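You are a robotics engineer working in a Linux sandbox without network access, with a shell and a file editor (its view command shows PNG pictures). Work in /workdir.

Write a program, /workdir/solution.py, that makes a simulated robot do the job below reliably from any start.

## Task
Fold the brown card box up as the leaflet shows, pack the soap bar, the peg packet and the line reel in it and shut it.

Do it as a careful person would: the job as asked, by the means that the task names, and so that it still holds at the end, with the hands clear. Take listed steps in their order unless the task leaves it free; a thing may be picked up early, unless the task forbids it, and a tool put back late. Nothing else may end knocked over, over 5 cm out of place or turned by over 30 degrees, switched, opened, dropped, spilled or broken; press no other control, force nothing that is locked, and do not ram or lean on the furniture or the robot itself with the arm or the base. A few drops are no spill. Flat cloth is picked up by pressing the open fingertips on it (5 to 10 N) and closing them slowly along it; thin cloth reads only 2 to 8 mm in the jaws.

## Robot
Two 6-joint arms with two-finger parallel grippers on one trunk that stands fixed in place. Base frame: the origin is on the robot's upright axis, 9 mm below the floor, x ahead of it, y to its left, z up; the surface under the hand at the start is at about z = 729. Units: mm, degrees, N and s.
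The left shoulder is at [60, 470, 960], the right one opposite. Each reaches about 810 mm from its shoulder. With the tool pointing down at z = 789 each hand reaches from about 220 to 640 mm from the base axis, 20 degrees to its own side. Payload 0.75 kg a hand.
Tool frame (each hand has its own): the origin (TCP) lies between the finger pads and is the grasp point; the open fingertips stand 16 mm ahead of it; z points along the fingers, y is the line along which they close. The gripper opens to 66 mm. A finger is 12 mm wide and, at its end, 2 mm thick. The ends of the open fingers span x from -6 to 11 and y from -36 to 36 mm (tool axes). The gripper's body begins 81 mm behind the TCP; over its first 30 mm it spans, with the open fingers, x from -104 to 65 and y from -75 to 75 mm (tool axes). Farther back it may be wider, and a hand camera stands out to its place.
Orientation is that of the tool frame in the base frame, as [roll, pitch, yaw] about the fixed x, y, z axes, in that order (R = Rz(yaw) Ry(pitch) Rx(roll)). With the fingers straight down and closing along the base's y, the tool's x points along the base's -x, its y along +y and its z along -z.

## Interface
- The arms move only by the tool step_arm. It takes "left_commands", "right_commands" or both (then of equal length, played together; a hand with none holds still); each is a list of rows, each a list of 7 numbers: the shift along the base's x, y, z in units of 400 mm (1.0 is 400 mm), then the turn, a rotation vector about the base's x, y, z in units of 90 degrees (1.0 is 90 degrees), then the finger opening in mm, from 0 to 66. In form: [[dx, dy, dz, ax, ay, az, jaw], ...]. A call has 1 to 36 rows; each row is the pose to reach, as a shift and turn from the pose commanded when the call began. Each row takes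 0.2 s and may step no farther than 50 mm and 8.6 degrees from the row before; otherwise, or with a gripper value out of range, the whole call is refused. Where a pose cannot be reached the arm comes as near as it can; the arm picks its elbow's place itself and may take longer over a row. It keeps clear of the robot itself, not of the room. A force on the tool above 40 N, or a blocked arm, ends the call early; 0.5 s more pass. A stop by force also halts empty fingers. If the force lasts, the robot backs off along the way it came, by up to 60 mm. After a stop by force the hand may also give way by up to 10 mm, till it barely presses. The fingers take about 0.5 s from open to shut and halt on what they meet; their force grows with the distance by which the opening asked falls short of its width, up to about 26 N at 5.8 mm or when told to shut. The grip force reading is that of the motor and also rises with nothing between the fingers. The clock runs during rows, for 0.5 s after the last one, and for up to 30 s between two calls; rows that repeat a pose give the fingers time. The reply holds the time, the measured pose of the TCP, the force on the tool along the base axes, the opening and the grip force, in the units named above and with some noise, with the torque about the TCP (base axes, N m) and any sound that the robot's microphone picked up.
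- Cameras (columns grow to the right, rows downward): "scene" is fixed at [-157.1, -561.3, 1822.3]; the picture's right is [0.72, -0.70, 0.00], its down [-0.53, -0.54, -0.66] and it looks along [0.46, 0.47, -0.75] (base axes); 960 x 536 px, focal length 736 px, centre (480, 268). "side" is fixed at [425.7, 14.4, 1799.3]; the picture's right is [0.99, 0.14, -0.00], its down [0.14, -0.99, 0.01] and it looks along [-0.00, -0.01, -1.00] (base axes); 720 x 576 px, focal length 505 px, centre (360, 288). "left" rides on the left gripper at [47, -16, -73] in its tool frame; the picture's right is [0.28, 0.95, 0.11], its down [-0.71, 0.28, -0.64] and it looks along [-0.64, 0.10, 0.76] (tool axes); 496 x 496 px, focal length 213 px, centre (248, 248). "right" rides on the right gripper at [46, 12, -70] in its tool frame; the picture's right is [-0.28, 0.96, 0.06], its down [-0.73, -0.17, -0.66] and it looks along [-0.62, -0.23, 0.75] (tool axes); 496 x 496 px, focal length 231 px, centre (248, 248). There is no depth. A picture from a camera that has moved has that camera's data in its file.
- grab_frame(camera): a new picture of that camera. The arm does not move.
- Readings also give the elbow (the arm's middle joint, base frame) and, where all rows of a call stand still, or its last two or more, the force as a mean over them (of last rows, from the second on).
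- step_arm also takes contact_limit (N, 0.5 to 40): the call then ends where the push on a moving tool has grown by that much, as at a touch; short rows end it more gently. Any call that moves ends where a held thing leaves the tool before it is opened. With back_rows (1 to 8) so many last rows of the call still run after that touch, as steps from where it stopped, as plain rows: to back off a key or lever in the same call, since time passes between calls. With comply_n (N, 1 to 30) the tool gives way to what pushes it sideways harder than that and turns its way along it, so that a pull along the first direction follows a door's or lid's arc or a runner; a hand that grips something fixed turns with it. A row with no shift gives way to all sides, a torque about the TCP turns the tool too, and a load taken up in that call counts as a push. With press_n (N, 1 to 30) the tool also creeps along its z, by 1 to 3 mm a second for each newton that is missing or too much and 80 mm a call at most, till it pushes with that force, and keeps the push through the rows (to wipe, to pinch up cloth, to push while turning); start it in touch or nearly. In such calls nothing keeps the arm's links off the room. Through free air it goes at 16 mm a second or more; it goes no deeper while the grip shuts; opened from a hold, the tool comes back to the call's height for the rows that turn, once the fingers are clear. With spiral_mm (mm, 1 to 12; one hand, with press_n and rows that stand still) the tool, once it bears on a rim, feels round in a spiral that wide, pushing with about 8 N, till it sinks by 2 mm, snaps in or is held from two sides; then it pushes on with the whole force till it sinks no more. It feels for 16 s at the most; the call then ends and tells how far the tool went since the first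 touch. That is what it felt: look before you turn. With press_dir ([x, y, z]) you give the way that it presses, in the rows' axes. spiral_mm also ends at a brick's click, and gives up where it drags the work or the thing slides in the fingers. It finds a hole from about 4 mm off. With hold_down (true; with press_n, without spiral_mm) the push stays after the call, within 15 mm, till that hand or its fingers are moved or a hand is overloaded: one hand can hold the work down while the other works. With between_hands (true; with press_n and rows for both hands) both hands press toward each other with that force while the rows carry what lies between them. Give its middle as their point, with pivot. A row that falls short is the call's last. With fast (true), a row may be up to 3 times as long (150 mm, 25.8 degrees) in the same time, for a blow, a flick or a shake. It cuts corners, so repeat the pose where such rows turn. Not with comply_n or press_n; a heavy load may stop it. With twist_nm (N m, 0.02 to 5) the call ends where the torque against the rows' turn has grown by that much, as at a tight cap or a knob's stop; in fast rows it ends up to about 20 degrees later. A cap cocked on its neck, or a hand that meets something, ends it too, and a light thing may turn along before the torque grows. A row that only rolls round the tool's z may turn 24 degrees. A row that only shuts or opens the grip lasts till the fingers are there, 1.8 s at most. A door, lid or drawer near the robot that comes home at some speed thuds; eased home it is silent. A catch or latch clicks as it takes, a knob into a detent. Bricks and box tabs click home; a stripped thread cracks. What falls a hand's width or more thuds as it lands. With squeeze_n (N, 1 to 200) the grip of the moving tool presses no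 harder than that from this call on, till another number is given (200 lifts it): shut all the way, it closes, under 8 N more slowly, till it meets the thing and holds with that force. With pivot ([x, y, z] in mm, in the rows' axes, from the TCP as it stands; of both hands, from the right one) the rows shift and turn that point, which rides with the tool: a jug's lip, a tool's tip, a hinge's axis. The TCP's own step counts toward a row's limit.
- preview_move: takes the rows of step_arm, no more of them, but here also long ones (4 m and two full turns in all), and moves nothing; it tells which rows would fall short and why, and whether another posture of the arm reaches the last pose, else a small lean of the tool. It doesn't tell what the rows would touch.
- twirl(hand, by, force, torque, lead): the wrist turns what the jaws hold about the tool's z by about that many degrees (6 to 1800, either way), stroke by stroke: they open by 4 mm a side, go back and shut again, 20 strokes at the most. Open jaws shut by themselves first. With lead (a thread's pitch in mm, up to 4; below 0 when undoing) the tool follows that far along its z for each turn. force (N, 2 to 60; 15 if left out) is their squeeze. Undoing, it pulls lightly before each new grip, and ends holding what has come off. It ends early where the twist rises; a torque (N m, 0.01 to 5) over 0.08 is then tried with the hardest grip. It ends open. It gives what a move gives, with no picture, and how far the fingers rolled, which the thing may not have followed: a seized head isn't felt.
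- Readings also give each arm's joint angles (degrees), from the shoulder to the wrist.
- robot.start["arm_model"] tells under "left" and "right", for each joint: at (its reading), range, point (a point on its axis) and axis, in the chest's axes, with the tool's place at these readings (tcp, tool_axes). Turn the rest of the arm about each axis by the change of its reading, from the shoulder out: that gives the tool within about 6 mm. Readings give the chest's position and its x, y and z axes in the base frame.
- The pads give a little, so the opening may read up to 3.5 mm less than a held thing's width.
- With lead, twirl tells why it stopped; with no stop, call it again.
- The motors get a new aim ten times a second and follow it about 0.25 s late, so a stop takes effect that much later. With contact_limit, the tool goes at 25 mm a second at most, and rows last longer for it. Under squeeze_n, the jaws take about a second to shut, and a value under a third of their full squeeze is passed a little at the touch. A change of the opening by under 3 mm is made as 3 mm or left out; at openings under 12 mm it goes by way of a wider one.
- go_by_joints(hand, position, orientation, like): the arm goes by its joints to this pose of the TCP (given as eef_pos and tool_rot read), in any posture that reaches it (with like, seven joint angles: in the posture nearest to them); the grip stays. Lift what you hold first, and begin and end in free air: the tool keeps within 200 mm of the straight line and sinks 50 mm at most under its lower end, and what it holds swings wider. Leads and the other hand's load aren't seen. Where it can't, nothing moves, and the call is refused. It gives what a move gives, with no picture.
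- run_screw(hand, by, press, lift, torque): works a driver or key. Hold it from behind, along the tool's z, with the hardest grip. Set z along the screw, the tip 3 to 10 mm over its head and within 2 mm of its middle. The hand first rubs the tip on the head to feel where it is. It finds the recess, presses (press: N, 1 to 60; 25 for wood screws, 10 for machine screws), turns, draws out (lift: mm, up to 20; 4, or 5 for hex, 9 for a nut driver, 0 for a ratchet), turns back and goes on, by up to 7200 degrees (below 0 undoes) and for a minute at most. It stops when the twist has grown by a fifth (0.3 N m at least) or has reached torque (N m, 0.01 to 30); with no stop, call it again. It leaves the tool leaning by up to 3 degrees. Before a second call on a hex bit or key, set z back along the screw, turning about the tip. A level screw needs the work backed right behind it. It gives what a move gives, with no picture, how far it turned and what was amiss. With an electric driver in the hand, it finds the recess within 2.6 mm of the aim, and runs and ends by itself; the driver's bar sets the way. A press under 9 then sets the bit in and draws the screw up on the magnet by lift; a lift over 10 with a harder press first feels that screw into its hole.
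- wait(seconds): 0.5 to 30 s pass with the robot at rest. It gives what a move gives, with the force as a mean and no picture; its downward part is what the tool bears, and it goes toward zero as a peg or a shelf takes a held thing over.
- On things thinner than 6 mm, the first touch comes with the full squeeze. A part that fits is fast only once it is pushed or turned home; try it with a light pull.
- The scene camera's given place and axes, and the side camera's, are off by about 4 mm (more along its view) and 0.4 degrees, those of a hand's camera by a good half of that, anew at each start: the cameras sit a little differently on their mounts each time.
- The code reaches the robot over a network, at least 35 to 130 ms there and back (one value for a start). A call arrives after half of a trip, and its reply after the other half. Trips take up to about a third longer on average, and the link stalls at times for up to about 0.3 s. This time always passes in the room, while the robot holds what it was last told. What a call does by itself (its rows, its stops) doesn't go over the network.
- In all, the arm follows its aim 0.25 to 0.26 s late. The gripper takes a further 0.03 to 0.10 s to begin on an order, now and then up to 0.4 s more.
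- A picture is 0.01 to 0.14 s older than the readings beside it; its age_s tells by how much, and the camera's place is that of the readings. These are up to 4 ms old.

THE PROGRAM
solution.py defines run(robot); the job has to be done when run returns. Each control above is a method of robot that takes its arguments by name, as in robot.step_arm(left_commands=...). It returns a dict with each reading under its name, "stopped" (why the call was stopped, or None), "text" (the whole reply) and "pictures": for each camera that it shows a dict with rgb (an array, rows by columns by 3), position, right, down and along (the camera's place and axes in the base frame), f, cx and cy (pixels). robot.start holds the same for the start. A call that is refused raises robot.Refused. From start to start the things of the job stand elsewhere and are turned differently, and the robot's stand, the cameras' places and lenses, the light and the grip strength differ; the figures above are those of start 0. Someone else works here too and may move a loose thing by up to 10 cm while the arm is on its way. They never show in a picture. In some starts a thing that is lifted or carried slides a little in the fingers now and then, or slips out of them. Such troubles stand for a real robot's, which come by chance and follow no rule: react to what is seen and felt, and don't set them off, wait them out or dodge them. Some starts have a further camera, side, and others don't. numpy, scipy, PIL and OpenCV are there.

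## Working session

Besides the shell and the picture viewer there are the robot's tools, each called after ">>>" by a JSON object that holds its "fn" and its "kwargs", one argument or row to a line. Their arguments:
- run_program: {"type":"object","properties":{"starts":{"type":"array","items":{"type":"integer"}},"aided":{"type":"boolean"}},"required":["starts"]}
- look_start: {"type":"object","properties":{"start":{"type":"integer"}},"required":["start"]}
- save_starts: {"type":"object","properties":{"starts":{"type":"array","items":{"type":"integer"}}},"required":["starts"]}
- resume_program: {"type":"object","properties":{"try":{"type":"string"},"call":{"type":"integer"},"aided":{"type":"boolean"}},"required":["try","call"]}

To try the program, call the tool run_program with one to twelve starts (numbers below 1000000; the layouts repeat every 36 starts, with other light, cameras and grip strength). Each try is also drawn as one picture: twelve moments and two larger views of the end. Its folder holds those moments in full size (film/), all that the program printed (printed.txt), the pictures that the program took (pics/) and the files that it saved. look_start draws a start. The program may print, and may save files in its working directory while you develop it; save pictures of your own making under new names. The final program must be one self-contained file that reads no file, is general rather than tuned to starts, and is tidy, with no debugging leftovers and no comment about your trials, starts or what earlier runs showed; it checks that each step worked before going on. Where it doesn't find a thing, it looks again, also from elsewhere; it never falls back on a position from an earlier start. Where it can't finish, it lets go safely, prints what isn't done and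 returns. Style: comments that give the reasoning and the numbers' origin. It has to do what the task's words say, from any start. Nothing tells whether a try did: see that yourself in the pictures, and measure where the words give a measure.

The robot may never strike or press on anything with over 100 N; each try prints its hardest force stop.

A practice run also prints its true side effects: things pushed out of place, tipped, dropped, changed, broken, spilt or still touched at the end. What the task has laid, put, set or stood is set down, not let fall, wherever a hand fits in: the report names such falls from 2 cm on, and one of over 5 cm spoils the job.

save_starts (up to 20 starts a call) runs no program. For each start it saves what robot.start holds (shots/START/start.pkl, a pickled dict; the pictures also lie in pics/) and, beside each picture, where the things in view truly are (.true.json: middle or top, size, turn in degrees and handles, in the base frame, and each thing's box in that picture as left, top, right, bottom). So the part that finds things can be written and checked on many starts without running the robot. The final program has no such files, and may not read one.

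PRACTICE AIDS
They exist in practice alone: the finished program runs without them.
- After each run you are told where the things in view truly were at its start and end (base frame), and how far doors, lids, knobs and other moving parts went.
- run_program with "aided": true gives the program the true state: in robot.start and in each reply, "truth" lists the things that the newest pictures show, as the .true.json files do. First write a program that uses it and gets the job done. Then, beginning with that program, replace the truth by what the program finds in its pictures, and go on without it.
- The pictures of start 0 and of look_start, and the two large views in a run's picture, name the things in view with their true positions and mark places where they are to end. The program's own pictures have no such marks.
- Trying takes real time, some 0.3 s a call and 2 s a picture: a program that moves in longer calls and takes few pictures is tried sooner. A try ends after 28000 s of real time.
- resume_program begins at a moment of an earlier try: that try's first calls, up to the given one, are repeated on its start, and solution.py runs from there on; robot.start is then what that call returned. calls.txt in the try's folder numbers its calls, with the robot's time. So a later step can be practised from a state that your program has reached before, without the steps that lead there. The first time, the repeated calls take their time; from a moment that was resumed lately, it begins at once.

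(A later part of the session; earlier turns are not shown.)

```bash
cd /workdir; sed -n 505,525p runs/081_start18/calls.txt | cut -c1-150; cat x/h7.py
```

```text
505 885.1 s step_arm
506 885.2 s grab_frame
507 887.2 s step_arm
508 887.2 s grab_frame
509 892.0 s step_arm
510 893.6 s step_arm
511 896.2 s step_arm
512 898.8 s step_arm
513 902.0 s step_arm
514 903.3 s step_arm
515 905.9 s step_arm
516 906.0 s grab_frame
517 906.3 s grab_frame
518 910.3 s step_arm
519 911.3 s step_arm
520 912.2 s step_arm
521 913.2 s step_arm
522 914.2 s step_arm
523 915.3 s step_arm
524 921.3 s step_arm
525 923.2 s step_arm
def main(robot):
    J=dev(robot); J.look('begin')
    if J.fake:
        J.box=pose([335,170,720],turn(Z,-90)); J.angles={('side',1):90,('side',-1):90,'front':90,'top':90,'inner':90,'back':45,'lid':15,'flap':103,('wing',1):55,('wing',-1):55,**{('ear',s,e):85 for s in (1,-1) for e in (1,-1)}}; J.look=lambda *a,**k:0
        J.shut(); J.angles.update(back=90,lid=68); J.press_lid(); return
    if J.angle('back')<5:
        J.lift(('wing',-1),42.9,15); J.lift(('wing',1),42.9,15); J.fold('flap',42.4,176,99); J.back_wall()
        J.shift(pose([320,10,J.box[2,3]]))
        J.travel((pose([330,330,950],DOWN),0))
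        J.arm=J.hands.right
        for c,yaw,w,slot in (((319,-212),91,51,(-42,37)),((422,-238),138,39,(42,-15)),((489,-291),90,55,(-42,-37))):
            g=lambda p,yaw,jaw,up=0:(pose([p[0],p[1],p[2]+up],turn(Z,yaw)@DOWN),jaw)
            p=[*c,744]
            J.travel(g(p,yaw,66,50)); J.move([g(p,yaw,66,12)]); J.move([g(p,yaw,66)]); J.move([g(p,yaw,w+5)]); J.move([g(p,yaw,0)]*4,squeeze_n=12); J.move([g(p,yaw,0,80)],squeeze_n=12); J.feel()
            p=apply(J.box,[*slot,24])
            J.move([g(p,90,0,80)],25,squeeze_n=12); J.move([g(p,90,0)],squeeze_n=12); J.move([g(p,90,w+6)]*3+[g(p,90,w+6,80)])
        J.travel((pose([300,-250,900],DOWN),66))
        J.arm=J.hands.left; J.look('packed')
    J.three=1
    if J.angle('lid')<5: J.raise_lid()
    if J.box[0,0]>.5: J.shift(pose([335,170,J.box[2,3]],turn(Z,-90)))
    J.shut(); J.press_lid()
```

```bash
cd /workdir; wc -l src/*.py dev.py; cat src/a_base.py src/b_arm.py
```

```text
   84 src/a_base.py
  232 src/b_arm.py
  248 src/c_model.py
   44 src/e_fold.py
  364 src/f_job.py
   94 dev.py
 1066 total
import re

import cv2
import numpy as np
from scipy import ndimage
from scipy.spatial.transform import Rotation

HANDS = ("left", "right")
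X, Y, Z = np.eye(3)


class Failed(Exception):
    """A step could not be done; the text says which."""


# ---------------------------------------------------------------- poses

def unit(v):
    v = np.asarray(v, float)
    return v / np.linalg.norm(v, axis=-1, keepdims=True)


def rot(v):
    """Rotation matrix of a rotation vector (radians)."""
    a = float(np.sqrt(v[0] ** 2 + v[1] ** 2 + v[2] ** 2))
    if a < 1e-12:
        return np.eye(3)
    x, y, z = v[0] / a, v[1] / a, v[2] / a
    k = np.array([[0, -z, y], [z, 0, -x], [-y, x, 0]])
    return np.eye(3) + np.sin(a) * k + (1 - np.cos(a)) * k @ k


def turn(axis, degrees):
    return rot(np.asarray(axis, float) * np.radians(degrees))


def rotvec(r):
    v = 0.5 * np.array([r[2, 1] - r[1, 2], r[0, 2] - r[2, 0], r[1, 0] - r[0, 1]])
    sin, cos = np.sqrt(v @ v), (r[0, 0] + r[1, 1] + r[2, 2] - 1) / 2
    if cos < -0.99:
        return Rotation.from_matrix(r[:3, :3]).as_rotvec()
    return v * (np.arctan2(sin, cos) / sin if sin > 1e-12 else 1)


def pose(p=(0, 0, 0), r=None):
    t = np.eye(4)
    t[:3, 3] = p
    if r is not None:
        t[:3, :3] = r
    return t


def inverse(t):
    return pose(-t[:3, :3].T @ t[:3, 3], t[:3, :3].T)


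def apply(t, points):
    return np.asarray(points, float) @ t[:3, :3].T + t[:3, 3]


def about(point, axis, degrees):
    """The motion that turns things about a line."""
    r = turn(axis, degrees)
    return pose(point - r @ point, r)


def gap(a, b):
    """Shift and rotation vector that lead from pose a to pose b."""
    return b[:3, 3] - a[:3, 3], rotvec(b[:3, :3] @ a[:3, :3].T)


def blend(a, b, f):
    shift, spin = gap(a, b)
    return pose(a[:3, 3] + f * shift, rot(f * spin) @ a[:3, :3])


def heading(v):
    return np.degrees(np.arctan2(v[1], v[0]))


def wrap(degrees, period=360):
    return (degrees + period / 2) % period - period / 2


# ---------------------------------------------------------------- arms

TIP = np.array([3.5, 0, 16])
JOINTS = [0, 1, 3, 4, 5, 6]     # the third of the seven readings is a dummy
BAND = np.array([0.15, 0.65, 0.33, 0.15, 0.17, 0.2])
STICK = np.array([0.08, 0.25, 0.2, 0.3, 0.3, 0.3])
SAG = np.array([0.16, 0.16, 0.1, 0.47, 0.56, 1.16])


class Arm:
    def __init__(self, start, hand):
        self.hand = hand
        model = start["arm_model"][hand]
        chest = pose(start["chest position"], np.array(start["chest axes"]).T)
        self.at = np.array(model["at"])[JOINTS]
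        self.limits = np.array(model["range"])[JOINTS].T + [[3], [-3]]
        self.points = apply(chest, np.array(model["point"])[JOINTS])
        self.axes = unit(np.array(model["axis"])[JOINTS] @ chest[:3, :3].T)
        u, _, v = np.linalg.svd(np.array(model["tool_axes"]).T)
        self.tool = chest @ pose(model["tcp"], u @ v)
        self.shoulder = self.points[1]
        self.error = np.zeros(N_ERROR)
        self.jaw = 66.0
        self.push = np.zeros(3)
        self.read(start)
        self.lead = 0.18 * SAG * self.loads(self.q)
        self.command = self.order(self.q, self.lead)
        self.aim = self.q.copy()

    def chain(self, q):
        t, axes, points = np.eye(4), [], []
        for axis, point, angle in zip(self.axes, self.points, q - self.at):
            t = t @ about(point, axis, angle)
            axes.append(t[:3, :3] @ axis)
            points.append(t[:3, :3] @ point + t[:3, 3])
        return t @ self.tool, np.array(axes), np.array(points)

    def solve(self, goal, q):
        q = np.array(q, float)
        for _ in range(40):
            t, axes, points = self.chain(q)
            shift, spin = gap(t, goal)
            miss = np.r_[shift, 200 * spin]
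            if miss @ miss < 1e-3:
                break
            jac = np.c_[np.cross(axes, t[:3, 3] - points), 200 * axes].T
            step = np.degrees(np.linalg.solve(jac.T @ jac + 25 * np.eye(6), jac.T @ miss))
            q = np.clip(q + step * min(1, 20 / abs(step).max()), *self.limits)
        return q, np.sqrt(miss @ miss)

    def read(self, reply):
        h = self.hand
        self.reading = pose(reply[h + "_eef_pos"], Rotation.from_euler("xyz", reply[h + "_tool_rot"], degrees=True).as_matrix())
        self.q = np.array(reply[h + "_joint angles"])[JOINTS]
        t, axes, points = self.chain(self.q)
        shift, spin = gap(t, self.reading)
        jac = np.c_[np.cross(axes, t[:3, 3] - points), 60 * axes].T
        self.q += np.degrees(np.linalg.solve(jac.T @ jac + 3600 * np.eye(6), jac.T @ np.r_[shift, 60 * spin]))
        self.opening = reply[h + "_finger_gap"]
        self.force = np.array(reply.get(h + "_mean force", reply[h + "_force"]))

    def loads(self, q):
        """Gravity's moment about each joint, in N m, for rough link weights."""
        t, axes, points = self.chain(q)
        out = np.zeros(6)
        for place, newtons, joints in ((points[2], 8, 2), (points[4], 5, 3), (apply(t, [-10, 0, -110]), 8, 6)):
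            arm = place - points[:joints]
            out[:joints] += newtons * (arm[:, 0] * axes[:joints, 1] - arm[:, 1] * axes[:joints, 0]) / 1000
        return out

    def slack(self, q, error=None):
        error = self.error if error is None else error
        return error[:6] + error[6:12] * self.loads(q)

    def true(self, q=None):
        q = self.q if q is None else q
        return self.chain(q + self.slack(q))[0]

    def joints_for(self, goal, q):
        real, miss = self.solve(goal, q + self.slack(q))
        return real - self.slack(real - self.slack(real)), miss

    def posture(self, goal):
        """Joint angles for a pose, with the wrist bent downward."""
        waist = self.axes[0, 2] * heading(goal[:3, 3] - 180 * goal[:3, 2] - self.shoulder)
        q = np.array([waist, 30, 90, 0, 55, 0.0])
        q[5] = np.clip(np.degrees(gap(self.chain(q)[0], goal)[1] @ self.chain(q)[1][5]), -165, 165)
        return self.joints_for(goal, q)

    def strain(self, goals, floor):
        """How awkward a run of poses is: near the joints' limits, a straight wrist or the deck."""
        q, _ = self.posture(goals[0][0])
        worst = 0
        for goal, _ in goals:
            q, miss = self.joints_for(goal, q)
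            hull = apply(goal, HULL)
            room = min(np.maximum(hull[:, 0] - DECK_X, hull[:, 2] - DECK_Z).min(), hull[:, 2].min() - floor - 10)
            margin = np.minimum(q - self.limits[0], self.limits[1] - q).min()
            worst = max(worst, 100 * (miss > 1) + max(0, 12 - margin) + max(0, 30 - abs(q[4])) + 5 * max(0, 5 - room))
        return worst

    def order(self, q, lead):
        t, axes, points = self.chain(q)
        pushing = np.cross(axes, apply(t, TIP) - points) @ self.push / 1000
        lead = np.where(lead * pushing < -0.2, 0, lead)
        return self.chain(q + lead + SAG * (1.45 * pushing - self.loads(q)))[0]

    def band(self, q):
        band = BAND.copy()
        band[1] += 0.07 * abs(self.loads(q)[1])
        return band


N_ERROR = 12


class Hands:
    def __init__(self, robot):
        self.robot = robot
        self.arms = {h: Arm(robot.start, h) for h in HANDS}
        self.left, self.right = self.arms["left"], self.arms["right"]
        self.reply, self.heard = robot.start, ""

    def route(self, arm, goals, pace):
        """Joint angles and jaw openings, row by row, through a list of (pose, opening)."""
        q, jaw, rows = arm.aim, arm.jaw, []
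        here = arm.true(q)
        for goal in goals:
            goal, opening = goal if isinstance(goal, tuple) else (goal, jaw)
            shift, spin = gap(here, goal)
            n = int(max(1, np.ceil(np.linalg.norm(shift) / pace - 0.05), np.ceil(np.degrees(np.linalg.norm(spin)) / min(7, 1.5 + pace / 3))))
            for i in range(1, n + 1):
                q, miss = arm.joints_for(blend(here, goal, i / n), q)
                if miss > 3 and i == n:
                    raise Failed(f"the {arm.hand} arm does not reach {goal[:3, 3].round()} {q.round()}")
                rows.append((q, jaw + (opening - jaw) * i / n))
            here, jaw = goal, opening
        return rows

    def move(self, pace=30, free=HANDS, rest=1, options=None, **goals):
        routes = {h: self.route(self.arms[h], g if isinstance(g, list) else [g], pace) for h, g in goals.items()}
        return self.play(routes, free, rest, options)

    def travel(self, hand, goal, height):
        """Rise to a height, swing over by the joints and come down on the goal."""
        arm = self.arms[hand]
        here, (there, jaw) = arm.true(arm.aim), goal
        over = [pose(max(0, height - t[2, 3]) * Z) @ t for t in (here, there)]
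        rows = self.route(arm, over[:1], 35)
        end, miss = arm.posture(there)
        if miss > 3:
            raise Failed(f"the {hand} arm does not reach {there[:3, 3].round()}")
        down = [end]
        steps = int((over[1][2, 3] - there[2, 3]) / 30) + 1
        for i in range(steps):
            down.append(arm.joints_for(blend(there, over[1], (i + 1) / steps), down[-1])[0])
        first, last = rows[-1][0], down.pop()
        n = int(max(abs(last - first).max() / 7.5, np.linalg.norm(gap(*over)[0]) / 40)) + 1
        rows += [(first + (last - first) * (i + 1) / n, jaw) for i in range(n)] + [(q, jaw) for q in down[::-1]]
        return self.play({hand: rows})

    def play(self, routes, free=HANDS, rest=1, options=None):
        n = max(len(r) for r in routes.values())
        state = {h: (self.arms[h].aim, self.arms[h].lead, self.arms[h].jaw) for h in routes}
        plan = {h: [] for h in routes}
        for i in range(n):
            new, pause = {}, False
            for h, route in routes.items():
                arm = self.arms[h]
                q0, lead0, _ = state[h]
                q, jaw = route[min(i, len(route) - 1)]
                band = arm.band(q)
                lead = np.clip(lead0 + 20 * (q - q0), -band, band)
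                pause |= abs(lead - lead0)[1] > 1.0 and not arm.push.any()
                new[h] = (q, lead, jaw)
            for h in routes:
                q, lead, jaw = new[h]
                if pause:
                    plan[h].append((self.arms[h].order(state[h][0], lead), state[h][2]))
                plan[h].append((self.arms[h].order(q, lead), jaw))
            state = new
        self.heard = ""
        steps = [dict(zip(plan, step)) for step in zip(*plan.values())]
        steps += steps[-1:] * rest
        while steps:
            steps = steps[self.send(steps, options or {}):]
            if self.reply["stopped"] and "left the tool" not in self.reply["stopped"]:
                break
        for h, arm in self.arms.items():
            arm.read(self.reply)
            if h in routes:
                arm.aim, arm.lead = state[h][:2]
                if self.reply["stopped"]:
                    arm.aim, arm.lead = arm.q.copy(), np.zeros(6)
                elif h in free:
                    band = arm.band(arm.q) + STICK
                    arm.lead = np.clip(arm.aim + arm.lead - arm.q, -band, band)
                    arm.aim = arm.q.copy()
                arm.command = arm.order(arm.aim, arm.lead)
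        return self.reply["stopped"]


    def send(self, steps, options):
        """Play as many of the steps as one call holds; tell how many are done."""
        last = {h: self.arms[h].command for h in steps[0]}
        rows = []
        for i, step in enumerate(steps):
            gaps = [gap(last[h], t) for h, (t, _) in step.items()]
            parts = int(max(max(np.linalg.norm(s) / 49, np.degrees(np.linalg.norm(w)) / 8.4) for s, w in gaps)) + 1
            if rows and (len(rows) + parts > 36 or any(np.linalg.norm(gap(self.arms[h].command, t)[1]) > 2.8 for h, (t, _) in step.items())):
                break
            rows += [(i, {h: (blend(last[h], t, (k + 1) / parts), jaw) for h, (t, jaw) in step.items()}) for k in range(parts)]
            last = {h: t for h, (t, _) in step.items()}
        call = dict(options)
        for h in last:
            arm = self.arms[h]
            call[h + "_commands"] = [[*map(float, np.concatenate(gap(arm.command, row[h][0])) / np.repeat([400, np.pi / 2], 3)), float(row[h][1])] for _, row in rows]
            arm.command, arm.jaw = rows[-1][1][h]
        self.reply = self.robot.step_arm(**call)
        self.heard += " ".join(l for l in self.reply["text"].splitlines() if "click" in l or "sound" in l or "thud" in l)
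        if "short" in self.reply["text"] or self.reply["stopped"]:
            print("MOVE", self.reply["t"], self.reply["stopped"], [l for l in self.reply["text"].splitlines() if "short" in l])
        if not self.reply["stopped"]:
            return rows[-1][0] + 1
        number = re.search(r"row (\d+)", self.reply["stopped"])
        done, row = rows[min(len(rows), int(number[1])) - 1 if number else -1]
        for h in last:
            arm = self.arms[h]
            arm.read(self.reply)
            arm.command, arm.jaw = arm.reading, row[h][1]
        return done + 1
```

>>> {"fn": "resume_program", "kwargs": {
  "try": "081_start18",
  "call": 515,
  "aided": true
}}

```text
start 18: the program ran to its end; ended at 1355 s after 214 calls; force stops 1, the hardest at 40 N; side effects: none; picture: runs/087_start18/film.png
truly, at the start (base frame, mm): brown card box middle [392.0, 46.0, 720.0], turned -4.0 degrees; soap bar middle [319.0, -212.0, 734.0], turned 91.0 degrees; brown card box inside top [392.0, 48.0, 721.0], turned -4.0 degrees; peg packet middle [422.0, -238.0, 734.0], turned -42.0 degrees; line reel middle [489.0, -291.0, 734.0], turned 123.0 degrees; small white tray middle [406.0, -248.0, 725.0], turned -103.0 degrees; brown card box inner wall middle [381.0, -126.0, 720.0], turned to -0.0 degrees (shut 90.0, open 0.0); brown card box left side middle [270.0, 54.0, 720.0], turned to 0.0 degrees (shut 90.0, open 0.0); brown card box wall top middle [382.0, -97.0, 720.0], turned to -0.0 degrees (shut 90.0, open 0.0); brown card box back wall middle [399.0, 161.0, 720.0], turned to -0.0 degrees (shut 90.0, open 0.0); brown card box left back ear middle [278.0, 168.0, 720.0], turned to 0.0 degrees (shut 90.0, open 0.0); brown card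 box front wall middle [384.0, -69.0, 720.0], turned to -0.0 degrees (shut 90.0, open 0.0); brown card box left front ear middle [263.0, -61.0, 720.0], turned to -0.0 degrees (shut 90.0, open 0.0); brown card box right side middle [514.0, 38.0, 720.0], turned to 0.0 degrees (shut 90.0, open 0.0); brown card box right front ear middle [506.0, -77.0, 720.0], turned to -0.0 degrees (shut 90.0, open 0.0); brown card box right back ear middle [521.0, 152.0, 720.0], turned to 0.0 degrees (shut 90.0, open 0.0)
truly, at the end (base frame, mm): brown card box middle [289.0, 137.0, 720.0], turned -79.0 degrees; soap bar middle [318.0, -212.0, 734.0], turned 91.0 degrees; brown card box inside top [291.0, 138.0, 721.0], turned -79.0 degrees; peg packet middle [289.0, 97.0, 733.0], turned -170.0 degrees; line reel middle [252.0, 174.0, 733.0], turned 40.0 degrees; brown card box lid flap middle [352.0, 149.0, 907.0], turned to 103.2 degrees (shut 90.0, open 0.0); brown card box wall top middle [205.0, 122.0, 771.0], turned to 94.7 degrees (shut 90.0, open 0.0); brown card box lid middle [391.0, 157.0, 836.0], turned to 61.8 degrees (shut 90.0, open 0.0); brown card box left lid wing middle [372.0, 267.0, 840.0], turned to -4.8 degrees (shut 90.0, open 0.0); brown card box left side middle [271.0, 232.0, 745.0], turned to 89.7 degrees (shut 90.0, open 0.0); brown card box left front ear middle [192.0, 188.0, 745.0], turned to 89.6 degrees (shut 90.0, open 0.0); brown card box inner wall middle [208.0, 122.0, 745.0], turned to 84.4 degrees (shut 90.0, open 0.0); brown card box front wall middle [201.0, 121.0, 745.0], turned to 89.5 degrees (shut 90.0, open 0.0); brown card box left back ear middle [363.0, 220.0, 745.0], turned to 86.3 degrees (shut 90.0, open 0.0); small white tray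 middle [407.0, -249.0, 725.0], turned -102.0 degrees; brown card box back wall middle [395.0, 157.0, 737.0], turned to 43.4 degrees (shut 90.0, open 0.0)
truly, parts that move: brown card box inner wall turns from 90 (shut) to 0 (open) degrees: -0 at the start, -0 to 97.6 on the way, 84.4 at the end; brown card box left side turns from 90 (shut) to 0 (open) degrees: 0 at the start, 0 to 91.4 on the way, 89.7 at the end; brown card box wall top turns from 90 (shut) to 0 (open) degrees: -0 at the start, -0 to 94.9 on the way, 94.7 at the end; brown card box back wall turns from 90 (shut) to 0 (open) degrees: -0 at the start, -0.3 to 80.1 on the way, 43.4 at the end; brown card box left back ear turns from 90 (shut) to 0 (open) degrees: 0 at the start, 0 to 89 on the way, 86.3 at the end; brown card box front wall turns from 90 (shut) to 0 (open) degrees: -0 at the start, -0 to 89.5 on the way, 89.5 at the end; brown card box left front ear turns from 90 (shut) to 0 (open) degrees: -0 at the start, -0 to 89.6 on the way, 89.6 at the end; brown card box right side turns from 90 (shut) to 0 (open) degrees: 0 at the start, 0 to 91.5 on the way, 89.7 at the end
MOVE 956.3 stopped in row 4 (left hand): the force on the tool passed its limit at 40 N (the readings are from after the stop); the commanded pose is now the measured one []
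MOVE 1068.8 stopped in row 17 (left hand): the held thing left the tool; the commanded pose is now the measured one []
MOVE 1168.1 stopped in row 6 (right hand): the held thing left the tool; the commanded pose is now the measured one []
```

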